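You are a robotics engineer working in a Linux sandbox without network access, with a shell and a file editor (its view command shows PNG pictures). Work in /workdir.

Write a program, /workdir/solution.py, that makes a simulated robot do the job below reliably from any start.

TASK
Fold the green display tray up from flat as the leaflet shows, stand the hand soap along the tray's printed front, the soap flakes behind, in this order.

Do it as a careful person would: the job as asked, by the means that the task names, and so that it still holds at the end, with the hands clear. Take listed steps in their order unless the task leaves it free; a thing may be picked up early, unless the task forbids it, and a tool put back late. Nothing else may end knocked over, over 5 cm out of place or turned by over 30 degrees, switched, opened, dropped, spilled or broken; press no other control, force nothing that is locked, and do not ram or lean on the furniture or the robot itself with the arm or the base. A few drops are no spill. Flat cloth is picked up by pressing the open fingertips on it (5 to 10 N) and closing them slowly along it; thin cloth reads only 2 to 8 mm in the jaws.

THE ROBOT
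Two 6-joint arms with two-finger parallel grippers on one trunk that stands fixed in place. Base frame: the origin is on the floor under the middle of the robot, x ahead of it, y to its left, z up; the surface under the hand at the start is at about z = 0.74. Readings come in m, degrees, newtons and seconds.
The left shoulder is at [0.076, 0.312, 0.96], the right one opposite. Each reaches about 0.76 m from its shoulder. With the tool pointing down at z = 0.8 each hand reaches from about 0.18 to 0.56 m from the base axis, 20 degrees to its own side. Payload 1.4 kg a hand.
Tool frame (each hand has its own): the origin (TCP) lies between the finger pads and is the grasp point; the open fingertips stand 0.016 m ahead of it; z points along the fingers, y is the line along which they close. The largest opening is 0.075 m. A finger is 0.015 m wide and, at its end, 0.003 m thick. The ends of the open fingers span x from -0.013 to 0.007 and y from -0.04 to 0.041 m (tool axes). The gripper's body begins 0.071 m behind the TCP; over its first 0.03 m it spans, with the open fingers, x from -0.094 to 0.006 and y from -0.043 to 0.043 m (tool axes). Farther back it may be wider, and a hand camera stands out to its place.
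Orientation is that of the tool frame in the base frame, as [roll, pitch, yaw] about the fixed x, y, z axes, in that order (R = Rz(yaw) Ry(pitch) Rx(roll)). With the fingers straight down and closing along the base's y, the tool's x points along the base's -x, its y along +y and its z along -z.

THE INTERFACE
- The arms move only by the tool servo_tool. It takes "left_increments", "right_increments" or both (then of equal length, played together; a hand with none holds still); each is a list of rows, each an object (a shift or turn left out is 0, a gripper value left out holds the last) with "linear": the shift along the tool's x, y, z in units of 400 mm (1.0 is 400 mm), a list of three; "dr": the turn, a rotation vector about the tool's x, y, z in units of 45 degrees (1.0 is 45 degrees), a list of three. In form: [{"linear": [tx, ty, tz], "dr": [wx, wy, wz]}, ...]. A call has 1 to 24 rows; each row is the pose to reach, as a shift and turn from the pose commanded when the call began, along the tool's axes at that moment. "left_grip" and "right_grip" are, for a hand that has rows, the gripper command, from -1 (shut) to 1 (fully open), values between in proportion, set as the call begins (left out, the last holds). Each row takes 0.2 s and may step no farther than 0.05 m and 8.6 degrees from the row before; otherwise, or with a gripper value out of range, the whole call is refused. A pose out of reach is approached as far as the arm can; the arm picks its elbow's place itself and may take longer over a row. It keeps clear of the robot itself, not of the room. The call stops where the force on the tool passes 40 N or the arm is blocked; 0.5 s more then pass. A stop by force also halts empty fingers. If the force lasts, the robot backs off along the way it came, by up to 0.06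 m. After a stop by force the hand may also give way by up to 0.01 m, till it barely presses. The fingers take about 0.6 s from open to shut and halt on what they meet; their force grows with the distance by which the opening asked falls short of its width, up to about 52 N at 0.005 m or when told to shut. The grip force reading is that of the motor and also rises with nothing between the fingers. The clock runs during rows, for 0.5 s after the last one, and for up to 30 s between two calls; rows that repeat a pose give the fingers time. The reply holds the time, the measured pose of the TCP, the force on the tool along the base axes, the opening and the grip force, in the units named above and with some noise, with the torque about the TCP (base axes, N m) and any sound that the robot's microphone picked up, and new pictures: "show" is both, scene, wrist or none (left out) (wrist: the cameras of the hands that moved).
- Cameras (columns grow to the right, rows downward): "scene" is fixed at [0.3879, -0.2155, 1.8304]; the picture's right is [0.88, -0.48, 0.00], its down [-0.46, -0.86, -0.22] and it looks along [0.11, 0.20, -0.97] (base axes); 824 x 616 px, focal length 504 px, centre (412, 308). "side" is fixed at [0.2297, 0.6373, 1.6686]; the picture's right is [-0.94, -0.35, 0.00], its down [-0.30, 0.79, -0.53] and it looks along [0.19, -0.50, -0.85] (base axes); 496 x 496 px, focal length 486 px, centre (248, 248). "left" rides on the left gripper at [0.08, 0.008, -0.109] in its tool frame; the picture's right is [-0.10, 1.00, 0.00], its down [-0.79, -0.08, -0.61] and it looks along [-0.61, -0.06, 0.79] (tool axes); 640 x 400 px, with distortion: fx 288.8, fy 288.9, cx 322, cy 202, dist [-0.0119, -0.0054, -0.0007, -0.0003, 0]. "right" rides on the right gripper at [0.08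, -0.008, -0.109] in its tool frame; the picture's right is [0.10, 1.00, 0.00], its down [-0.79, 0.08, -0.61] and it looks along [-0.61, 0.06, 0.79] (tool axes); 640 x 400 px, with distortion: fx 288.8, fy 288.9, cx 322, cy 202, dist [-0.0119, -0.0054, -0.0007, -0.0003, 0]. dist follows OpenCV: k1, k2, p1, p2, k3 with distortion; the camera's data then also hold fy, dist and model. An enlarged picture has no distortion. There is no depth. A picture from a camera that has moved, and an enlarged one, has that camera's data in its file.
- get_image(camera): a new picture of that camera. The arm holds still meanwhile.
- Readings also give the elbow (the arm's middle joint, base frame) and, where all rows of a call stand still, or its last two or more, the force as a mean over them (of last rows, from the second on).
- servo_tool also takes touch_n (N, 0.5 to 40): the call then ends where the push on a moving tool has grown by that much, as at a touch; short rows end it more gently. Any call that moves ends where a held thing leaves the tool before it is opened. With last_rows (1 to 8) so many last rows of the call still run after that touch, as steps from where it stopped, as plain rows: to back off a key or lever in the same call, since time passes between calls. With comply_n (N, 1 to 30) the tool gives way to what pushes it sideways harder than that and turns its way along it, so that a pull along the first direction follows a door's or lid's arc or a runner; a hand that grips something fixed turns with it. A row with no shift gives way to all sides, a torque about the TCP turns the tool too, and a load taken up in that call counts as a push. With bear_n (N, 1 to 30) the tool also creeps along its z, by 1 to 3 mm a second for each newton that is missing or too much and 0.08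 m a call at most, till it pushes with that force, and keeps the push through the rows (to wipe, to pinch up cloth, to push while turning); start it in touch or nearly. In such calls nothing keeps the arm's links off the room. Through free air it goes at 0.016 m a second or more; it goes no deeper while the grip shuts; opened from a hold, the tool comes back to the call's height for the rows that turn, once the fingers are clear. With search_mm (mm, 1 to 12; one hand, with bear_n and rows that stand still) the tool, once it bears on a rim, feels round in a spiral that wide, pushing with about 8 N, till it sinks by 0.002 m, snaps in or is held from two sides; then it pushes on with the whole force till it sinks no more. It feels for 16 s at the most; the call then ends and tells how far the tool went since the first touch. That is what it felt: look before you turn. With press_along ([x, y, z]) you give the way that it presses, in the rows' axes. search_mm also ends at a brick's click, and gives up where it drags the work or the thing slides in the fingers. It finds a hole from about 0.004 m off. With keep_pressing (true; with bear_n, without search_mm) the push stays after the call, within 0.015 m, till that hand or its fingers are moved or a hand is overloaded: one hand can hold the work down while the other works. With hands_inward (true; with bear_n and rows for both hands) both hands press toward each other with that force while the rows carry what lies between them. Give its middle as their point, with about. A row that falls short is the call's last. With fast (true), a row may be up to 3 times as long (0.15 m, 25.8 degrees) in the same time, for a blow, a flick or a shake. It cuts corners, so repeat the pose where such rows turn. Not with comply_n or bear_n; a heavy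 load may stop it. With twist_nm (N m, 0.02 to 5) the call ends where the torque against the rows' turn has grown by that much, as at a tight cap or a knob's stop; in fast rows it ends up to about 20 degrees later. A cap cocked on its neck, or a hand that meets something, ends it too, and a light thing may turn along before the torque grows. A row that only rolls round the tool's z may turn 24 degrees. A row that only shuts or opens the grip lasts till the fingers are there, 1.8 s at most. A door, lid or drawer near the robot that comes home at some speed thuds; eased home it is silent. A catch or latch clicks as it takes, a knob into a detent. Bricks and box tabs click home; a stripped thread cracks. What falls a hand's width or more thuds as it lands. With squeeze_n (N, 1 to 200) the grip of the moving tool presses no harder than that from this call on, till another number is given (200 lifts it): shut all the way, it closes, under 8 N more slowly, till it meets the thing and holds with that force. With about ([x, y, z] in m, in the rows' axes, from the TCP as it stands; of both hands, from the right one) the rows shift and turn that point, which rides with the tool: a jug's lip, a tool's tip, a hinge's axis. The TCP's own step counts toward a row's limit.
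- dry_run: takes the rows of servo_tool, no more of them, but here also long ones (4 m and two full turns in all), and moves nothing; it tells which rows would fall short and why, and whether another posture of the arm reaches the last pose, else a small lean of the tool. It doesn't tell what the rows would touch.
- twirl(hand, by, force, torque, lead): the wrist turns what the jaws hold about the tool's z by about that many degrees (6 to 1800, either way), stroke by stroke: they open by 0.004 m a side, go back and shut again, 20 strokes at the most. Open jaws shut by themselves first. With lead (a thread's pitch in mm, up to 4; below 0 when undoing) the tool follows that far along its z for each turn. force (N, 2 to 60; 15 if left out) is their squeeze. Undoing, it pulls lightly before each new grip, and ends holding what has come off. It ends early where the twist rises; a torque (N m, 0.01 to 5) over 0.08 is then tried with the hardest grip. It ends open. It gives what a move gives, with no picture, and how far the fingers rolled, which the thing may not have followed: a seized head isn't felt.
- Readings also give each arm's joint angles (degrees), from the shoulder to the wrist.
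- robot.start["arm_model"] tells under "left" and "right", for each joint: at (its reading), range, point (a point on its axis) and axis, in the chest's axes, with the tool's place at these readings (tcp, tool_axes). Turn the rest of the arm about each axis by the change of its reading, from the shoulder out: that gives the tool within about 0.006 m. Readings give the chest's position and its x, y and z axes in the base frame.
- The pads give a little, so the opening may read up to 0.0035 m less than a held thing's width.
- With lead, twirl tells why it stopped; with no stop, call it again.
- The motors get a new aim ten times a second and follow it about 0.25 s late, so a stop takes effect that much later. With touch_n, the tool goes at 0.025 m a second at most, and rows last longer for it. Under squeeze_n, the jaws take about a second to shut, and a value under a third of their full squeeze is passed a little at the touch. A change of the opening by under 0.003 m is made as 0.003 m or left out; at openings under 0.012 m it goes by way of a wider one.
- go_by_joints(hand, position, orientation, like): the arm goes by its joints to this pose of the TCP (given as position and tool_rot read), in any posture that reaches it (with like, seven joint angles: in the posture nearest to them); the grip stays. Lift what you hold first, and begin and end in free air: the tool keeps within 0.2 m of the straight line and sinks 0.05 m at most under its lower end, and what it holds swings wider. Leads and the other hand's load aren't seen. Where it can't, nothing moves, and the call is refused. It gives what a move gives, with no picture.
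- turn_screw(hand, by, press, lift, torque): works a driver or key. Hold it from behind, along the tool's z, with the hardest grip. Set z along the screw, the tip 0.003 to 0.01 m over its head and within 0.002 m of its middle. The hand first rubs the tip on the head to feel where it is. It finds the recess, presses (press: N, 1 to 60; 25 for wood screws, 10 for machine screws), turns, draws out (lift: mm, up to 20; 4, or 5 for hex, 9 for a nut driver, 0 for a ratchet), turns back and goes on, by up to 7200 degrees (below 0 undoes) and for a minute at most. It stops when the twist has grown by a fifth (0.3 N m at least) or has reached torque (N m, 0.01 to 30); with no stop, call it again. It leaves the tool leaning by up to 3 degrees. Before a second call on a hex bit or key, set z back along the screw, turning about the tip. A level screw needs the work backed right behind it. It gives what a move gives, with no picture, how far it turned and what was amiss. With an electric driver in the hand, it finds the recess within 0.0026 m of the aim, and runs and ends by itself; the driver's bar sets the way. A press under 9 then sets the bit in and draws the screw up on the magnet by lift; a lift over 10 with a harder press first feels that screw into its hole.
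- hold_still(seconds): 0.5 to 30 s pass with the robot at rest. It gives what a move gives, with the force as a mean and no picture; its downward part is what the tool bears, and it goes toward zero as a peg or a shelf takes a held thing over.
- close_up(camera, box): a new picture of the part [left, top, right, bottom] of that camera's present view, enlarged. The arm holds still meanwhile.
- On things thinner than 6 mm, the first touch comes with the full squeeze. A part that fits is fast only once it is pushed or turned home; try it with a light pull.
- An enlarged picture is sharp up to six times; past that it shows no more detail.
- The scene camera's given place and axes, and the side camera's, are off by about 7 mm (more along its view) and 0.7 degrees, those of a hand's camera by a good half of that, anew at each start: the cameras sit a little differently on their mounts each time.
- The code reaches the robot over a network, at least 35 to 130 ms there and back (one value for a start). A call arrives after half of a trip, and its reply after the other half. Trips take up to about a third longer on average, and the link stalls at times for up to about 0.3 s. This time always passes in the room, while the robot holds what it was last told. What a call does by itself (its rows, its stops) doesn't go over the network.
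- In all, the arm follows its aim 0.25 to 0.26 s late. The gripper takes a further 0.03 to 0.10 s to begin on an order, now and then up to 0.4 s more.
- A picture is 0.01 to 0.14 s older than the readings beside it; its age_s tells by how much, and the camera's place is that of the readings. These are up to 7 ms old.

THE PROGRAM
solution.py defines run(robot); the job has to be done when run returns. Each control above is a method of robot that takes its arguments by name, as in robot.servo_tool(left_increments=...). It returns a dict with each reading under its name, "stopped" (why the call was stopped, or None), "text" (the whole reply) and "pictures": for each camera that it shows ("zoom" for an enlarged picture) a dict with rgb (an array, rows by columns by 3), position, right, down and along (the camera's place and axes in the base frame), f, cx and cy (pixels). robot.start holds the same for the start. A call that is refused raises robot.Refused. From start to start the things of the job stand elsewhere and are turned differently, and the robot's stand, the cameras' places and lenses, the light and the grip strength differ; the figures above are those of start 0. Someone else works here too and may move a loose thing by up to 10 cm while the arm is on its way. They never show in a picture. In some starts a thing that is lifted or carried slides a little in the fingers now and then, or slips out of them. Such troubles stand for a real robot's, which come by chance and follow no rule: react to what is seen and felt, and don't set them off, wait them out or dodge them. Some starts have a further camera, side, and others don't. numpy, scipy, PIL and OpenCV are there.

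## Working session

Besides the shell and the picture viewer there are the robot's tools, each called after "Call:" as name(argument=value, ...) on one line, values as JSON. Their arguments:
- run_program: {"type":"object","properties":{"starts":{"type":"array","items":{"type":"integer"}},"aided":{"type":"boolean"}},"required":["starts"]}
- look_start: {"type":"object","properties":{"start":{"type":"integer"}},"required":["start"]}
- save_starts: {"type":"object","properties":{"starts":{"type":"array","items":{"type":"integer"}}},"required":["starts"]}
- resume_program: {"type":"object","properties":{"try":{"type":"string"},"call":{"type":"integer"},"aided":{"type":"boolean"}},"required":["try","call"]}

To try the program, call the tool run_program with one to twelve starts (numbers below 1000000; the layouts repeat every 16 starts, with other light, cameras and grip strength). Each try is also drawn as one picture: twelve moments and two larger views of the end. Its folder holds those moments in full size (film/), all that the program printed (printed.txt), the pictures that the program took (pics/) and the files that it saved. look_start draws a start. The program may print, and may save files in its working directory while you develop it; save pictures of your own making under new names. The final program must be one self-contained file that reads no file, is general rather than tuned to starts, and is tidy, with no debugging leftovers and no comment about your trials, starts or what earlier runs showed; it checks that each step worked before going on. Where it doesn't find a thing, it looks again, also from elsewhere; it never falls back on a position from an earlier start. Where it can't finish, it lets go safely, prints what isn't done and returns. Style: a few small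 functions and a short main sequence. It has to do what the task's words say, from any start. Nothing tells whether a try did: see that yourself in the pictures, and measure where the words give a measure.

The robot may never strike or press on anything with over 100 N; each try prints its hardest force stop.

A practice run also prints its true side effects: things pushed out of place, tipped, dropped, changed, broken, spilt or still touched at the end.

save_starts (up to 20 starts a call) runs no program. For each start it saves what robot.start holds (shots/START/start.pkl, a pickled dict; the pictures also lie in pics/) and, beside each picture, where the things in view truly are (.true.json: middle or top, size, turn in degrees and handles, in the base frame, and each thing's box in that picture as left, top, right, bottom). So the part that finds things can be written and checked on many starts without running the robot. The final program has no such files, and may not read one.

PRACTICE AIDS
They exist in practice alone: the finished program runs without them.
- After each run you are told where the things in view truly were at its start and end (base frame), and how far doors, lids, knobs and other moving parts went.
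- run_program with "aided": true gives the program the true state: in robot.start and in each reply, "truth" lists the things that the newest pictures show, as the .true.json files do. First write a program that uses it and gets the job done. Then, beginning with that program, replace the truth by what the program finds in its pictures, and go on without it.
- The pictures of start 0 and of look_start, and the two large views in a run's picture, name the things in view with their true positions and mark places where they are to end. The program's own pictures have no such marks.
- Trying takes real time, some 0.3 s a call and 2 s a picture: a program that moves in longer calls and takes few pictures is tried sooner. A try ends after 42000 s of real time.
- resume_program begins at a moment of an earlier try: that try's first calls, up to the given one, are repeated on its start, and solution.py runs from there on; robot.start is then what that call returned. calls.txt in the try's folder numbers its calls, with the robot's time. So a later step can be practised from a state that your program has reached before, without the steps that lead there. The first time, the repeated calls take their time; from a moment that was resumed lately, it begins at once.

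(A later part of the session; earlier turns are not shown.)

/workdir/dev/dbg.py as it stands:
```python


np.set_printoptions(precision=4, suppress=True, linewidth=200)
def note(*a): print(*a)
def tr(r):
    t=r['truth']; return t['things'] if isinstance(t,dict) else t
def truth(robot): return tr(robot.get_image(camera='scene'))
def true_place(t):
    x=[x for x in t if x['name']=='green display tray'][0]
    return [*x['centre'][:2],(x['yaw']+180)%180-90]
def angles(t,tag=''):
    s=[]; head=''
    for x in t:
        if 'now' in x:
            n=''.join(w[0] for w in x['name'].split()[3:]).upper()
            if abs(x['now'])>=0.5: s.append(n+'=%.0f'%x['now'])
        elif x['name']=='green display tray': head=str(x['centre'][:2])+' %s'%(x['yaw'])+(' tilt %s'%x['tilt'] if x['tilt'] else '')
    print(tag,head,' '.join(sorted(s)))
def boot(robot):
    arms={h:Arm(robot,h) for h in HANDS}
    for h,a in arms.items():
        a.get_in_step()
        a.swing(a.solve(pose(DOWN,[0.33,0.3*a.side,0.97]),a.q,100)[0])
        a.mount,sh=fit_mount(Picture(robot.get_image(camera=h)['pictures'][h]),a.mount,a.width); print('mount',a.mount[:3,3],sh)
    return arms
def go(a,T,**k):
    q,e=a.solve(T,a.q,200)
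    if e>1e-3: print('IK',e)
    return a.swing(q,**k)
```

```bash
cd /workdir && ls && ls src dev && cat mk.sh && cat src/a_geom.py src/b_blank.py
```

```text
dev
mk.sh
pics
runs
shots
solution.py
src
start0
v
dev:
an1.py
an2.py
an3.py
dbg.py
e1.py
e2.py
e3.py
e4.py
e5.py
e6.py
geo.py
lib0.py
lib1.py
lib2.py
mont.py
t1.py
t2.py
t3.py
top.py
x1.py

src:
a_geom.py
b_blank.py
c_vision.py
d_arm.py
e_tray.py
#!/bin/bash
cd /workdir; cat src/*.py dev/dbg.py "$@" > solution.py
"""Fold the display tray from its flat blank and stand the soap and the soap flakes in it."""
import itertools

import cv2
import numpy as np
from scipy.spatial.transform import Rotation

X, Y, Z = np.eye(3)
TABLE = 0.74
HANDS = ('left', 'right')
SIDE = {'left': 1, 'right': -1}


class Trouble(Exception):
    """A step that cannot be carried out."""


# ---------------------------------------------------------------- geometry

def sind(deg):
    return np.sin(np.radians(deg))


def cosd(deg):
    return np.cos(np.radians(deg))


def wrap(deg, period=360):
    return (deg + period / 2) % period - period / 2


def unit(v):
    return np.asarray(v, float) / np.linalg.norm(v)


def rot(axis, deg):
    return cv2.Rodrigues(np.asarray(axis, float) * np.radians(deg))[0]


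def rotvec(R):
    return Rotation.from_matrix(R).as_rotvec()


def pose(R=np.eye(3), p=(0, 0, 0)):
    T = np.eye(4)
    T[:3, :3], T[:3, 3] = R, p
    return T


def on_table(x, y, yaw):
    return pose(rot(Z, yaw), (x, y, TABLE))


def yaw_of(T):
    return np.degrees(np.arctan2(T[1, 0], T[0, 0]))


def inv(T):
    return pose(T[:3, :3].T, -T[:3, :3].T @ T[:3, 3])


def apply(T, points):
    return np.asarray(points, float) @ T[:3, :3].T + T[:3, 3]


def raised(T, dz):
    return pose(T[:3, :3], T[:3, 3] + dz * Z)


def blend(A, B, s):
    turn = cv2.Rodrigues(rotvec(A[:3, :3].T @ B[:3, :3]) * s)[0]
    return pose(A[:3, :3] @ turn, A[:3, 3] + (B[:3, 3] - A[:3, 3]) * s)


def apart(A, B):
    """Distance in metres and in degrees between two poses."""
    return np.array([np.linalg.norm(A[:3, 3] - B[:3, 3]),
                     np.degrees(np.linalg.norm(rotvec(A[:3, :3].T @ B[:3, :3])))])


# ---------------------------------------------------------------- the blank
# Tray frame: origin on the table under the floor's middle, x across the tray, y along it.
# A flap is named by its kind and by the signs of the sides that it lies on.

CARD = 0.003
HALF_WIDTH, HALF_LENGTH, WALL = 0.0615, 0.1084, 0.052
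EAR_HINGE, TOP_HINGE, INNER_HINGE, FLAP_END = 0.105, 0.1613, 0.1681, 0.2184
SIGNS = (1, -1)


def rectangle(x0, x1, y0, y1):
    return np.array([(x0, y0), (x1, y0), (x1, y1), (x0, y1)], float)


def blank_panels():
    """Each panel's parent, hinge point, hinge axis and outline, as they lie flat."""
    panels = {'floor': (None, None, None, rectangle(-HALF_WIDTH, HALF_WIDTH, -HALF_LENGTH, HALF_LENGTH))}
    ear = np.array([(112, 105), (109.7, 136), (96.3, 161.5), (67, 161.5), (64, 158), (64, 105)]) / 1000
    inner = np.array([(-0.0587, INNER_HINGE), (0.0587, INNER_HINGE), (0.0558, FLAP_END), (-0.0558, FLAP_END)])
    for s in SIGNS:
        panels['wall', s] = ('floor', s * HALF_WIDTH * X, -s * Y,
                             rectangle(HALF_WIDTH, HALF_WIDTH + WALL, -0.1054, 0.1054) * (s, 1))
    for e in SIGNS:
        for s in SIGNS:
            panels['ear', s, e] = (('wall', s), e * EAR_HINGE * Y, e * X, ear * (s, e))
        panels['outer', e] = ('floor', e * HALF_LENGTH * Y, e * X,
                              rectangle(-0.0628, 0.0628, HALF_LENGTH, TOP_HINGE) * (1, e))
        panels['top', e] = (('outer', e), e * TOP_HINGE * Y, e * X,
                            rectangle(-0.0587, 0.0587, TOP_HINGE, INNER_HINGE) * (1, e))
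        panels['inner', e] = (('top', e), e * INNER_HINGE * Y, e * X, inner * (1, e))
    return panels


PANELS = blank_panels()
FLAPS = list(PANELS)[1:]
SLOTS = [rectangle(0.0195, 0.045, 0.0992, 0.1037) * (s, e) for s in SIGNS for e in SIGNS]


def panel_poses(angles):
    """Where each panel's middle plane stands in the tray frame, given the hinge angles."""
    poses = {'floor': pose(p=CARD / 2 * Z)}
    for name in FLAPS:
        parent, point, axis, _ = PANELS[name]
        R = rot(axis, angles[name])
        poses[name] = poses[parent] @ pose(R, point - R @ point)
    return poses


def inside(outline, points):
    """Which of the plane points lie in a convex outline."""
    along = np.roll(outline, -1, 0) - outline
    d = points[:, None] - outline
    cross = along[:, 0] * d[..., 1] - along[:, 1] * d[..., 0]
    return (cross >= 0).all(1) | (cross <= 0).all(1)


def rim(outline, spacing):
    """Points along an outline, and the outward direction at each."""
    points, outward = [], []
    for a, b in zip(outline, np.roll(outline, -1, 0)):
        n = max(1, round(np.linalg.norm(b - a) / spacing))
        out = unit([b[1] - a[1], a[0] - b[0], 0])
        out *= np.sign(out[:2] @ (a - outline.mean(0)))
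        points += [np.r_[a + (b - a) * (k + 0.5) / n, 0] for k in range(n)]
        outward += [out] * n
    return np.array(points), np.array(outward)


def panel_rims():
    rims = {name: rim(panel[3], 0.004) for name, panel in PANELS.items()}
    holes = [rim(slot, 0.003) for slot in SLOTS]
    rims['floor'] = (np.vstack([rims['floor'][0]] + [points for points, _ in holes]),
                     np.vstack([rims['floor'][1]] + [-out for _, out in holes]))
    return rims


RIMS = panel_rims()
```

```bash
cd /workdir && cat src/c_vision.py src/d_arm.py
```

```text
# ---------------------------------------------------------------- pictures

class Picture:
    """A picture with its lens, its camera's given pose and its colours balanced to grey."""

    def __init__(self, data):
        U, _, Vt = np.linalg.svd(np.c_[data['right'], data['down'], data['along']])
        self.T = pose(U @ Vt, data['position'])
        self.f = np.array([data['f'], data.get('fy', data['f'])])
        self.centre = np.array([data['cx'], data['cy']]) - 0.5
        self.dist = np.array(data.get('dist', np.zeros(5)), float)
        rgb = np.asarray(data['rgb'], np.float32)
        few = rgb[::4, ::4].reshape(-1, 3)
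        grey = few[(np.ptp(few, axis=1) < 0.3 * few.max(1)) & (few.max(1) > 60)]
        neutral = np.median(grey, 0) if len(grey) > 100 else np.ones(3, np.float32)
        self.rgb = cv2.GaussianBlur(rgb * (neutral.mean() / neutral), (0, 0), 0.7)
        r, g, b = cv2.split(self.rgb)
        self.tint = g - (r + b) / 2
        self.green = (g - np.maximum(r, b)) / (g + 8)
        self.blocked = np.zeros(g.shape, np.float32)

    def project(self, points):
        """Pixels of points given in the camera's frame."""
        xy = points[..., :2] / np.maximum(points[..., 2:], 0.005)
        x, y = np.clip(xy[..., 0], -2, 2), np.clip(xy[..., 1], -2, 2)
        r2 = np.minimum(x * x + y * y, 2.5)
        k1, k2, p1, p2, k3 = self.dist
        tangential = np.stack([2 * p1 * x * y + p2 * (r2 + 2 * x * x), p1 * (r2 + 2 * y * y) + 2 * p2 * x * y], -1)
        return (xy * (1 + r2 * (k1 + r2 * (k2 + r2 * k3)))[..., None] + tangential) * self.f + self.centre

    def rays(self, pixels):
        """Directions in the camera's frame that the pixels look along."""
        rays = np.c_[(pixels - self.centre) / self.f, np.ones(len(pixels))]
        for _ in range(3):
            rays[:, :2] -= (self.project(rays) - pixels) / self.f
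        return rays

    def block(self, points):
        """Mark the convex hull of these points (camera's frame) as hidden."""
        hull = cv2.convexHull(np.clip(self.project(points), -4000, 4000).astype(np.int32))
        cv2.fillConvexPoly(self.blocked, hull, 1)


def sample(image, pixels, border=0.0):
    pixels = np.atleast_3d(pixels).astype(np.float32)
    return cv2.remap(image, pixels[..., 0], pixels[..., 1], cv2.INTER_LINEAR, borderValue=(border,) * 3)


def find_steps(picture, level, is_in, pixels, normals, reach):
    """How far along each normal `level` steps down from a region where `is_in` holds; NaN where it doesn't."""
    offsets = np.arange(-reach - 3, reach + 3.1, 0.5)
    lines = pixels[:, None] + normals[:, None] * offsets[:, None]
    level, is_in = sample(level, lines), sample(is_in.astype(np.float32), lines)
    hidden = sample(picture.blocked, lines, 1.0) > 0.01
    drop = level[:, 3:-9] + level[:, 4:-8] - level[:, 8:-4] - level[:, 9:-3]
    valid = (is_in[:, :-12] > 0.9) & (np.minimum(is_in[:, 10:-2], is_in[:, 12:]) < 0.1)
    valid &= ~(hidden[:, :-12] | hidden[:, 6:-6] | hidden[:, 12:])
    offsets = offsets[6:-6]
    score = np.where(valid, drop, 0) * (1 - 0.5 * np.abs(offsets) / reach)
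    best = np.clip(score.argmax(1), 2, len(offsets) - 3)
    near = best[:, None] + np.arange(-2, 3)
    weight = np.maximum(np.take_along_axis(drop, near, 1), 1e-6) ** 2
    found = (weight * offsets[near]).sum(1) / weight.sum(1)
    return np.where((score.max(1) > 0) & ~hidden[:, hidden.shape[1] // 2], found, np.nan), hidden[:, hidden.shape[1] // 2]


def fit_edges(measure, start, spread, reaches):
    """Least-squares fit of parameters to edges seen in pictures, coarse to fine.

    measure(x, reach) gives the function from parameters to pixel errors, and the number of edge points
    that should be in view. Returns the parameters, their standard errors and the share of points matched.
    """
    x, step = np.array(start, float), np.diag(spread) * 1e-3
    for reach in reaches:
        errors, expected = measure(x, reach)
        for _ in range(4):
            r = errors(x)
            J = np.stack([errors(x + d) - r for d in step], 1) * 1e3
            scale = max(0.8, reach / 3)
            w = 1 / (1 + (r / scale) ** 2) ** 2 / (1.5 + scale / 4) ** 2
            H = J.T @ (J * w[:, None]) + np.eye(len(x))
            x -= spread * np.linalg.solve(H, J.T @ (w * r) + (x - start) / spread)
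    matched = (np.abs(errors(x)) < 1.5).sum()
    return x, spread * np.sqrt(np.diag(np.linalg.inv(H))), matched / max(expected, 60)


def tray_outline(picture, T, angles):
    """Rim points of the green faces that show against something else, with the tray at T in the camera's frame."""
    poses = {name: T @ P for name, P in panel_poses(angles).items()}
    faces = {name: -np.sign(P[:3, 2] @ P[:3, 3]) * CARD / 2 * Z for name, P in poses.items()}
    owner = np.concatenate([[k] * len(RIMS[name][0]) for k, name in enumerate(PANELS)])
    flat = np.vstack([RIMS[name][0] + faces[name] for name in PANELS])
    points = np.vstack([apply(poses[name], RIMS[name][0] + faces[name]) for name in PANELS])
    outward = np.vstack([RIMS[name][1] @ poses[name][:3, :3].T for name in PANELS])
    tangent = np.vstack([np.cross(Z, RIMS[name][1]) @ poses[name][:3, :3].T for name in PANELS])
    pixels = picture.project(points)
    normals = (picture.project(points + 1e-4 * tangent) - pixels)[:, ::-1] * (1, -1)
    normals /= np.linalg.norm(normals, axis=1, keepdims=True) + 1e-12
    normals *= np.sign(((picture.project(points + 1e-4 * outward) - pixels) * normals).sum(1))[:, None]

    def on_green(pixels):
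        rays, hit = picture.rays(pixels), np.zeros(len(pixels), bool)
        for name, P in poses.items():
            eye, rays_here = inv(P)[:3, 3], rays @ P[:3, :3]
            depth = (faces[name][2] - eye[2]) / (rays_here[:, 2] + 1e-12)
            at = eye[:2] + depth[:, None] * rays_here[:, :2]
            on = inside(PANELS[name][3], at) & (depth > 0)
            for slot in SLOTS if name == 'floor' else ():
                on &= ~inside(slot, at)
            hit |= on
        return hit

    height, width = picture.green.shape
    keep = (points[:, 2] > 0.03) & (pixels > 0).all(1) & (pixels < (width, height)).all(1)
    keep[keep] = (~on_green(pixels[keep] + 1.0 * normals[keep]) & ~on_green(pixels[keep] + 3 * normals[keep])
                  & on_green(pixels[keep] - 3 * normals[keep])) if keep.any() else False
    return owner[keep], flat[keep], pixels[keep], normals[keep]


def fit_tray(picture, model, start, spread, reaches):
    """Fit the blank to a picture; model(x) gives the tray's pose in the camera's frame and its hinge angles."""
    def measure(x, reach):
        owner, flat, pixels, normals = tray_outline(picture, *model(x))
        if not len(owner):
            return lambda x: np.zeros(0), 0
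        found, hidden = find_steps(picture, picture.tint, picture.green > 0.11, pixels, normals, reach)
        ok = np.isfinite(found)
        owner, flat, normals, seen = owner[ok], flat[ok], normals[ok], (pixels + normals * found[:, None])[ok]

        def errors(x):
            T, angles = model(x)
            P = (T @ np.array(list(panel_poses(angles).values())))[owner]
            points = np.einsum('nij,nj->ni', P[:, :3, :3], flat) + P[:, :3, 3]
            return ((picture.project(points) - seen) * normals).sum(1)
        return errors, (~hidden).sum()
    return fit_edges(measure, start, spread, reaches)


# One finger's outline as its camera sees it: tool x, distance beyond the pad, tool z; and points per stretch.
FINGER = np.array([(5, 22.8, -46), (5, 8.3, -11.4), (5, 3.5, 15.7), (5, 0.6, 15.7),
                   (-7.5, 0.9, 16), (-21.1, 0.9, 0), (-33.8, 0.9, -20)]) / 1000
FINGER_POINTS = (14, 12, 3, 3, 6, 10)


def nudged(T, x):
    """A pose shifted by x[:3] and turned in place by x[3:6] degrees."""
    return pose(cv2.Rodrigues(np.radians(x[3:6]))[0] @ T[:3, :3], T[:3, 3] + x[:3])


def fit_mount(picture, mount, width):
    """The camera's true place on the hand, from where the fingers show, and the share of them matched."""
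    points, along = [], []
    for s in SIGNS:
        corners = (FINGER + width / 2 * Y) * (1, s, 1)
        for a, b, n in zip(corners, corners[1:], FINGER_POINTS):
            points += [a + (b - a) * (k + 0.5) / n for k in range(n)]
            along += [s * unit(b - a)] * n
    points, along = np.array(points), np.array(along)
    bright = picture.rgb[..., 1]
    on_fingers = [(0.005, s * (width / 2 + 0.008), z) for s in SIGNS for z in (-0.03, -0.04, -0.05)]
    dark = bright < 1.3 * np.median(sample(bright, picture.project(apply(inv(mount), on_fingers))[:, None])) + 8

    def pixels_at(x, shift=0):
        return picture.project(apply(inv(nudged(mount, x)), points + shift))

    def measure(x, reach):
        pixels = pixels_at(x)
        normals = (pixels_at(x, 1e-4 * along) - pixels)[:, ::-1] * (-1, 1)
        normals /= np.linalg.norm(normals, axis=1, keepdims=True)
        found, _ = find_steps(picture, -bright, dark, pixels, normals, reach)
        seen = pixels + normals * found[:, None]
        return (lambda x: ((pixels_at(x) - seen) * normals).sum(1)[np.isfinite(found)]), len(points)

    x, _, share = fit_edges(measure, np.zeros(6), np.repeat([0.004, 0.4], 3), (30, 20, 10, 5, 3))
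    return nudged(mount, x), share


# ---------------------------------------------------------------- the arms

DOWN = np.diag([-1.0, 1.0, -1.0])
OPEN, TIP = 0.075, 0.016
JOINTS = [0, 1, 3, 4, 5, 6]
STIFFNESS = np.radians([70, 70, 70, 10, 10, 10])    # N m for each degree that a joint trails its command
SLACK = np.array([0.3, 1.1, 0.65, 0.7, 0.9, 0.9])   # degrees by which friction holds a joint back


def hand_parts(width):
    """Convex parts of the hand, as points in the tool frame: the two fingers and the body."""
    finger = np.array([(6, 0, 16), (6, 4, 16), (-9, 0, 16), (-9, 4, 16), (-22, 0, 0), (-22, 7, 0), (6, 27, -52),
                       (6, 0, -72), (6, 27, -72), (-60, 0, -45), (-94, 0, -58), (-94, 24, -72)]) / 1000
    body = np.array(list(itertools.product((-94, 12), (-45, 45), (-62, -105)))) / 1000
    return [(finger + width / 2 * Y) * (1, s, 1) for s in SIGNS] + [body]


class Arm:
    """One arm. Poses are true ones: `offset` holds what the joints' readings are off by, as last seen."""

    def __init__(self, robot, name):
        self.robot, self.name, self.side = robot, name, SIDE[name]
        model = robot.start['arm_model'][name]
        chest = pose(np.array(robot.start['chest axes']).T, robot.start['chest position'])
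        self.zero, self.limits = np.array(model['at'])[JOINTS], np.array(model['range'])[JOINTS]
        self.points = apply(chest, np.array(model['point'])[JOINTS])
        self.axes = np.array([unit(a) for a in np.array(model['axis'])[JOINTS] @ chest[:3, :3].T])
        U, _, Vt = np.linalg.svd(np.array(model['tool_axes']).T)
        self.tool = chest @ pose(U @ Vt, model['tcp'])
        self.offset = np.zeros(6)
        self.read(robot.start)
        self.mount = inv(self.chain(self.reading)[0]) @ Picture(robot.start['pictures'][name]).T
        self.forget_command()

    # kinematics

    def chain(self, q):
        """The tool's pose and the joints' points and axes at these joint angles."""
        T, points, axes = np.eye(4), [], []
        for point, axis, turn in zip(self.points, self.axes, q - self.zero):
            points.append(T[:3, :3] @ point + T[:3, 3])
            axes.append(T[:3, :3] @ axis)
            R = rot(axis, turn)
            T = T @ pose(R, point - R @ point)
        return T @ self.tool, np.array(points), np.array(axes)

    def solve(self, T, q, rounds=40, margin=1.0):
        """Joint angles near q for a tool pose, and the distance by which they miss it."""
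        for _ in range(rounds):
            at, points, axes = self.chain(q)
            error = np.r_[T[:3, 3] - at[:3, 3], 0.2 * cv2.Rodrigues(T[:3, :3] @ at[:3, :3].T)[0].ravel()]
            if np.linalg.norm(error) < 5e-5:
                break
            J = np.r_[np.cross(axes, at[:3, 3] - points).T, 0.2 * axes.T]
            step = np.degrees(J.T @ np.linalg.solve(J @ J.T + 1e-4 * np.eye(6), error))
            q = np.clip(q + step * min(1, 25 / np.abs(step).max()),
                        self.limits[:, 0] + margin, self.limits[:, 1] - margin)
        return q, np.linalg.norm(error)

    @property
    def q(self):
        return self.reading + self.offset

    @property
    def T(self):
        return self.chain(self.q)[0]

    @property
    def target(self):
        return self.chain(self.aim + self.offset)[0]

    # commands

    def read(self, reply):
        turn = Rotation.from_euler('xyz', reply[self.name + '_tool_rot'], degrees=True).as_matrix()
        angles = np.array(reply[self.name + '_joint angles'])[JOINTS]
        self.reading = self.solve(pose(turn, reply[self.name + '_position']), angles, margin=-3)[0]
        self.width = reply[self.name + '_grip_width']
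        self.force = np.array(reply[self.name + '_contact_force'])
        self.reply = reply

    def forget_command(self):
        self.aim, self.commanded = self.reading, self.chain(self.reading)[0]
        self.heading, self.trim, self.push = np.zeros(6), np.zeros(6), np.zeros(3)
        self.in_step = False

    def get_in_step(self):
        """In free air, give the arm a known commanded pose, which the rows are relative to."""
        T = self.chain(self.reading)[0]
        self.read(self.robot.go_by_joints(
            hand=self.name, position=T[:3, 3].tolist(), like=np.insert(self.reading, 2, 0).tolist(),
            orientation=Rotation.from_matrix(T[:3, :3]).as_euler('xyz', degrees=True).tolist()))
        self.forget_command()
        self.commanded, self.in_step = T, True

    def command(self, q, push):
        """The pose to command so that the soft arm comes to joint angles q and pushes with this force."""
        aim = q - self.offset
        self.heading = np.clip(self.heading + (aim - self.aim) / 0.1, -1, 1)
        self.trim = self.trim * np.exp(-np.abs(aim - self.aim).max() / 30)
        self.aim, self.push = aim, push
        T, points, axes = self.chain(aim)
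        torque = np.cross(axes, apply(T, TIP * Z) - points) @ push
        lead = aim + SLACK * self.heading + self.trim + torque / STIFFNESS
        return self.chain(np.clip(lead, self.limits[:, 0] + 0.3, self.limits[:, 1] - 0.3))[0]

    def play(self, steps, hold=1, grip=None, **options):
        """Run through (joint angles, push) steps; tells whether the arm got to the end."""
        rows = [self.commanded]
        for T in [self.command(q, push) for q, push in steps]:
            n = int(np.ceil((apart(rows[-1], T) / (0.048, 8.3)).max() + 1e-9))
            rows += [blend(rows[-1], T, (k + 1) / n) for k in range(n)]
        rows = rows[1:] + rows[-1:] * hold
        if grip is not None:
            options[self.name + '_grip'] = float(np.clip(2 * grip / OPEN - 1, -1, 1))
        for k in range(0, len(rows), 24):
            shifts = [inv(self.commanded) @ T for T in rows[k:k + 24]]
            options[self.name + '_increments'] = [
                {'linear': (D[:3, 3] / 0.4).tolist(), 'dr': (np.degrees(rotvec(D[:3, :3])) / 45).tolist()}
                for D in shifts]
            self.read(self.robot.servo_tool(**options))
            if self.reply['stopped'] or 'out of reach' in self.reply['text']:
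                note('stop', self.name, self.reply['stopped'], [l[60:200] for l in self.reply['text'].split('\n') if 'out of reach' in l])
                self.forget_command()
                return False
            self.commanded = rows[k:k + 24][-1]
        return True

    def glide(self, *stops, push=None, pace=(0.02, 6), **options):
        """Move the tool in straight lines through poses, or (pose, push) pairs; with none, stay in place."""
        q, T0, push0, steps = self.aim + self.offset, self.target, self.push, []
        for stop in stops or [self.target]:
            T, push1 = stop if isinstance(stop, tuple) else (stop, push0 if push is None else push)
            push1 = np.zeros(3) + push1
            n = int(np.ceil(max((apart(T0, T) / pace).max(), np.linalg.norm(push1 - push0) / 6, 0.1) - 1e-6))
            for k in range(1, n + 1):
                q, miss = self.solve(blend(T0, T, k / n), q)
                if miss > 0.002: note('ik miss', round(miss, 3))
                steps.append((q, push0 + (push1 - push0) * k / n))
            T0, push0 = T, push1
        return self.play(steps, **options)

    def swing(self, q, **options):
        """Move by the joints."""
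        start = self.aim + self.offset
        n = 1 + int(np.abs(q - start).max() / 6)
        return self.play([(start + (q - start) * k / n, np.zeros(3)) for k in range(1, n + 1)], **options)

    def settle(self, T=None, within=0.001):
        """Take out what the tool, in free air, stands off its target by."""
        if T is not None:
            self.glide(T)
        for _ in range(3):
            if np.linalg.norm(apply(self.T, TIP * Z) - apply(self.target, TIP * Z)) < within:
                break
            lag = self.aim - self.reading
            self.heading = np.where(np.abs(lag) > 0.25, np.sign(lag), self.heading)
            self.trim = np.clip(self.trim + 0.8 * lag * (lag * self.heading > 0), -2.5, 2.5)
            self.glide(hold=0)

    # its camera

    def picture(self):
        picture = Picture(self.robot.get_image(camera=self.name)['pictures'][self.name])
        for part in hand_parts(self.width):
            picture.block(apply(inv(self.mount), part))
        return picture
```

```bash
cd /workdir && cat src/e_tray.py dev/dbg.py dev/x1.py dev/t1.py
```

```text
# ---------------------------------------------------------------- keeping track of the tray

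JOINT_SPREAD = np.array([0.4, 0.5, 0.6, 1.5, 1.5, 1.5])


class Tray:
    """Where the tray is believed to stand (x, y, yaw), and its hinge angles."""

    def __init__(self, place):
        self.place = np.array(place, float)
        self.angles = dict.fromkeys(FLAPS, 0.0)

    @property
    def T(self):
        return on_table(*self.place)

    def fit(self, arm, picture, loose, moved):
        """Fit the joints' offsets, the tray's place and the loose hinges (name: spread) to a hand's picture."""
        def model(x):
            camera = arm.chain(arm.reading + x[:6])[0] @ arm.mount
            return inv(camera) @ on_table(*x[6:9]), {**self.angles, **dict(zip(loose, x[9:]))}

        start = np.r_[arm.offset, self.place, [self.angles[name] for name in loose]]
        spread = np.r_[JOINT_SPREAD, moved, moved, 250 * moved, list(loose.values())]
        return fit_tray(picture, model, start, spread, (40, 25, 15, 8, 4, 3))

    def look(self, arm, loose={}, moved=0.005):
        x, error, share = self.fit(arm, arm.picture(), loose, moved)
        note('look', arm.name[0], 'dq', x[:6].round(1), 'tray', (x[6:8] * 1000).round(1), x[8].round(1), x[9:].round(1), error[9:].round(1), '%.2f' % share)
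        if share < 0.5:
            return False
        arm.offset, self.place = x[:6], x[6:9]
        self.angles.update(zip(loose, x[9:]))
        return True


np.set_printoptions(precision=4, suppress=True, linewidth=200)
def note(*a): print(*a)
def tr(r):
    t=r['truth']; return t['things'] if isinstance(t,dict) else t
def truth(robot): return tr(robot.get_image(camera='scene'))
def true_place(t):
    x=[x for x in t if x['name']=='green display tray'][0]
    return [*x['centre'][:2],(x['yaw']+180)%180-90]
def angles(t,tag=''):
    s=[]; head=''
    for x in t:
        if 'now' in x:
            n=''.join(w[0] for w in x['name'].split()[3:]).upper()
            if abs(x['now'])>=0.5: s.append(n+'=%.0f'%x['now'])
        elif x['name']=='green display tray': head=str(x['centre'][:2])+' %s'%(x['yaw'])+(' tilt %s'%x['tilt'] if x['tilt'] else '')
    print(tag,head,' '.join(sorted(s)))
def boot(robot):
    arms={h:Arm(robot,h) for h in HANDS}
    for h,a in arms.items():
        a.get_in_step()
        a.swing(a.solve(pose(DOWN,[0.33,0.3*a.side,0.97]),a.q,100)[0])
        a.mount,sh=fit_mount(Picture(robot.get_image(camera=h)['pictures'][h]),a.mount,a.width); print('mount',a.mount[:3,3],sh)
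    return arms
def go(a,T,**k):
    q,e=a.solve(T,a.q,200)
    if e>1e-3: print('IK',e)
    return a.swing(q,**k)
def run(robot):
    arms=boot(robot); tray=Tray(true_place(tr(robot.start)))
    for h,s in (('right',-1),('left',1)):
        a=arms[h]; c=a.side
        def at(lean,pitch,p): return tray.T@pose(rot(Y,s*lean)@rot(X,-pitch*c)@np.c_[c*Y,c*X,-Z],p)
        go(a,at(0,0,(s*0.08,0.03*c,0.12)))
        for lean,pitch,p in [(0,0,(0.08,0.03,0.12)),(0,0,(0.08,0.03,0.08)),(0,0,(0.08,0.03,0.04)),(0,0,(0.07,0.03,0.04)),(0,0,(0.08,0.03,0.04)),(0,0,(0.08,0.04,0.04)),(0,0,(0.08,0.03,0.04)),(0,0,(0.08,0.03,0.05)),(-10,0,(0.08,0.03,0.05)),(-25,0,(0.06,0.03,0.06)),(0,0,(0.08,0.03,0.05)),(0,12,(0.08,0.03,0.05)),(0,-10,(0.08,0.03,0.05))]:
            a.glide(at(lean,pitch,np.array(p)*(s,c,1))); e0=(a.T-a.target)[:3,3]*1000
            a.settle(); print(lean,pitch,p,e0.round(1),((a.T-a.target)[:3,3]*1000).round(1),end=' ')
            tray.look(a,moved=0.0001)
        a.glide(at(0,0,(s*0.08,0.03*c,0.12))); go(a,pose(DOWN,[0.33,0.3*a.side,0.97]))
import pickle,json,sys,time
for f in 'a_geom b_blank c_vision'.split(): exec(open(f'src/{f}.py').read())
np.set_printoptions(precision=4,suppress=True,linewidth=200)
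def draw(pic,T,ang,scale=1):
    im=cv2.resize(np.clip(pic.rgb,0,255).astype('u1')[:,:,::-1],None,fx=scale,fy=scale)
    o,fl,px,nm=tray_outline(pic,T,ang)
    for p in px: cv2.circle(im,tuple(((p+.5)*scale*16-8).astype(int)),12,(0,0,255),-1,cv2.LINE_AA,4)
    return im
def load(path):
    d=json.load(open(path[:-4]+'.json')); d['rgb']=cv2.imread(path)[:,:,::-1]; return Picture(d)
if __name__=='__main__':
  ims=[]
  for s in range(16):
    st=pickle.load(open(f'shots/{s}/start.pkl','rb'))
    t=[x for x in json.load(open(f'shots/{s}/pics/000_scene.true.json'))['things'] if x['name']=='green display tray'][0]
    for c in ('scene','left','right'):
        pic=Picture(st['pictures'][c]); ang={n:0 for n in FLAPS}
        F=on_table(*t['centre'][:2],t['yaw']+90)
        def model(x):
            C=pose(cv2.Rodrigues(np.radians(x[3:6]))[0]@pic.T[:3,:3],pic.T[:3,3]+x[:3])
            return inv(C)@F,ang
        t0=time.time()
        sp=np.array([.007]*3+[.7]*3) if c=='scene' else np.array([.015]*3+[3]*3)
        x,sd,q=fit_tray(pic,model,np.zeros(6),sp,(20,10,5,3) if c=='scene' else (40,30,20,10,5,3))
        print(s,c,(x[:3]*1000).round(1),x[3:].round(1),(sd[:3]*1000).round(1),sd[3:].round(2),'%.2f %.1fs'%(q,time.time()-t0))
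        if c!='scene' and q>0.2: ims.append(draw(pic,*model(x)))
  while len(ims)%3: ims.append(ims[0]*0)
  cv2.imwrite('v/a.png',np.vstack([np.hstack(ims[i:i+3]) for i in range(0,min(len(ims),9),3)]))
```

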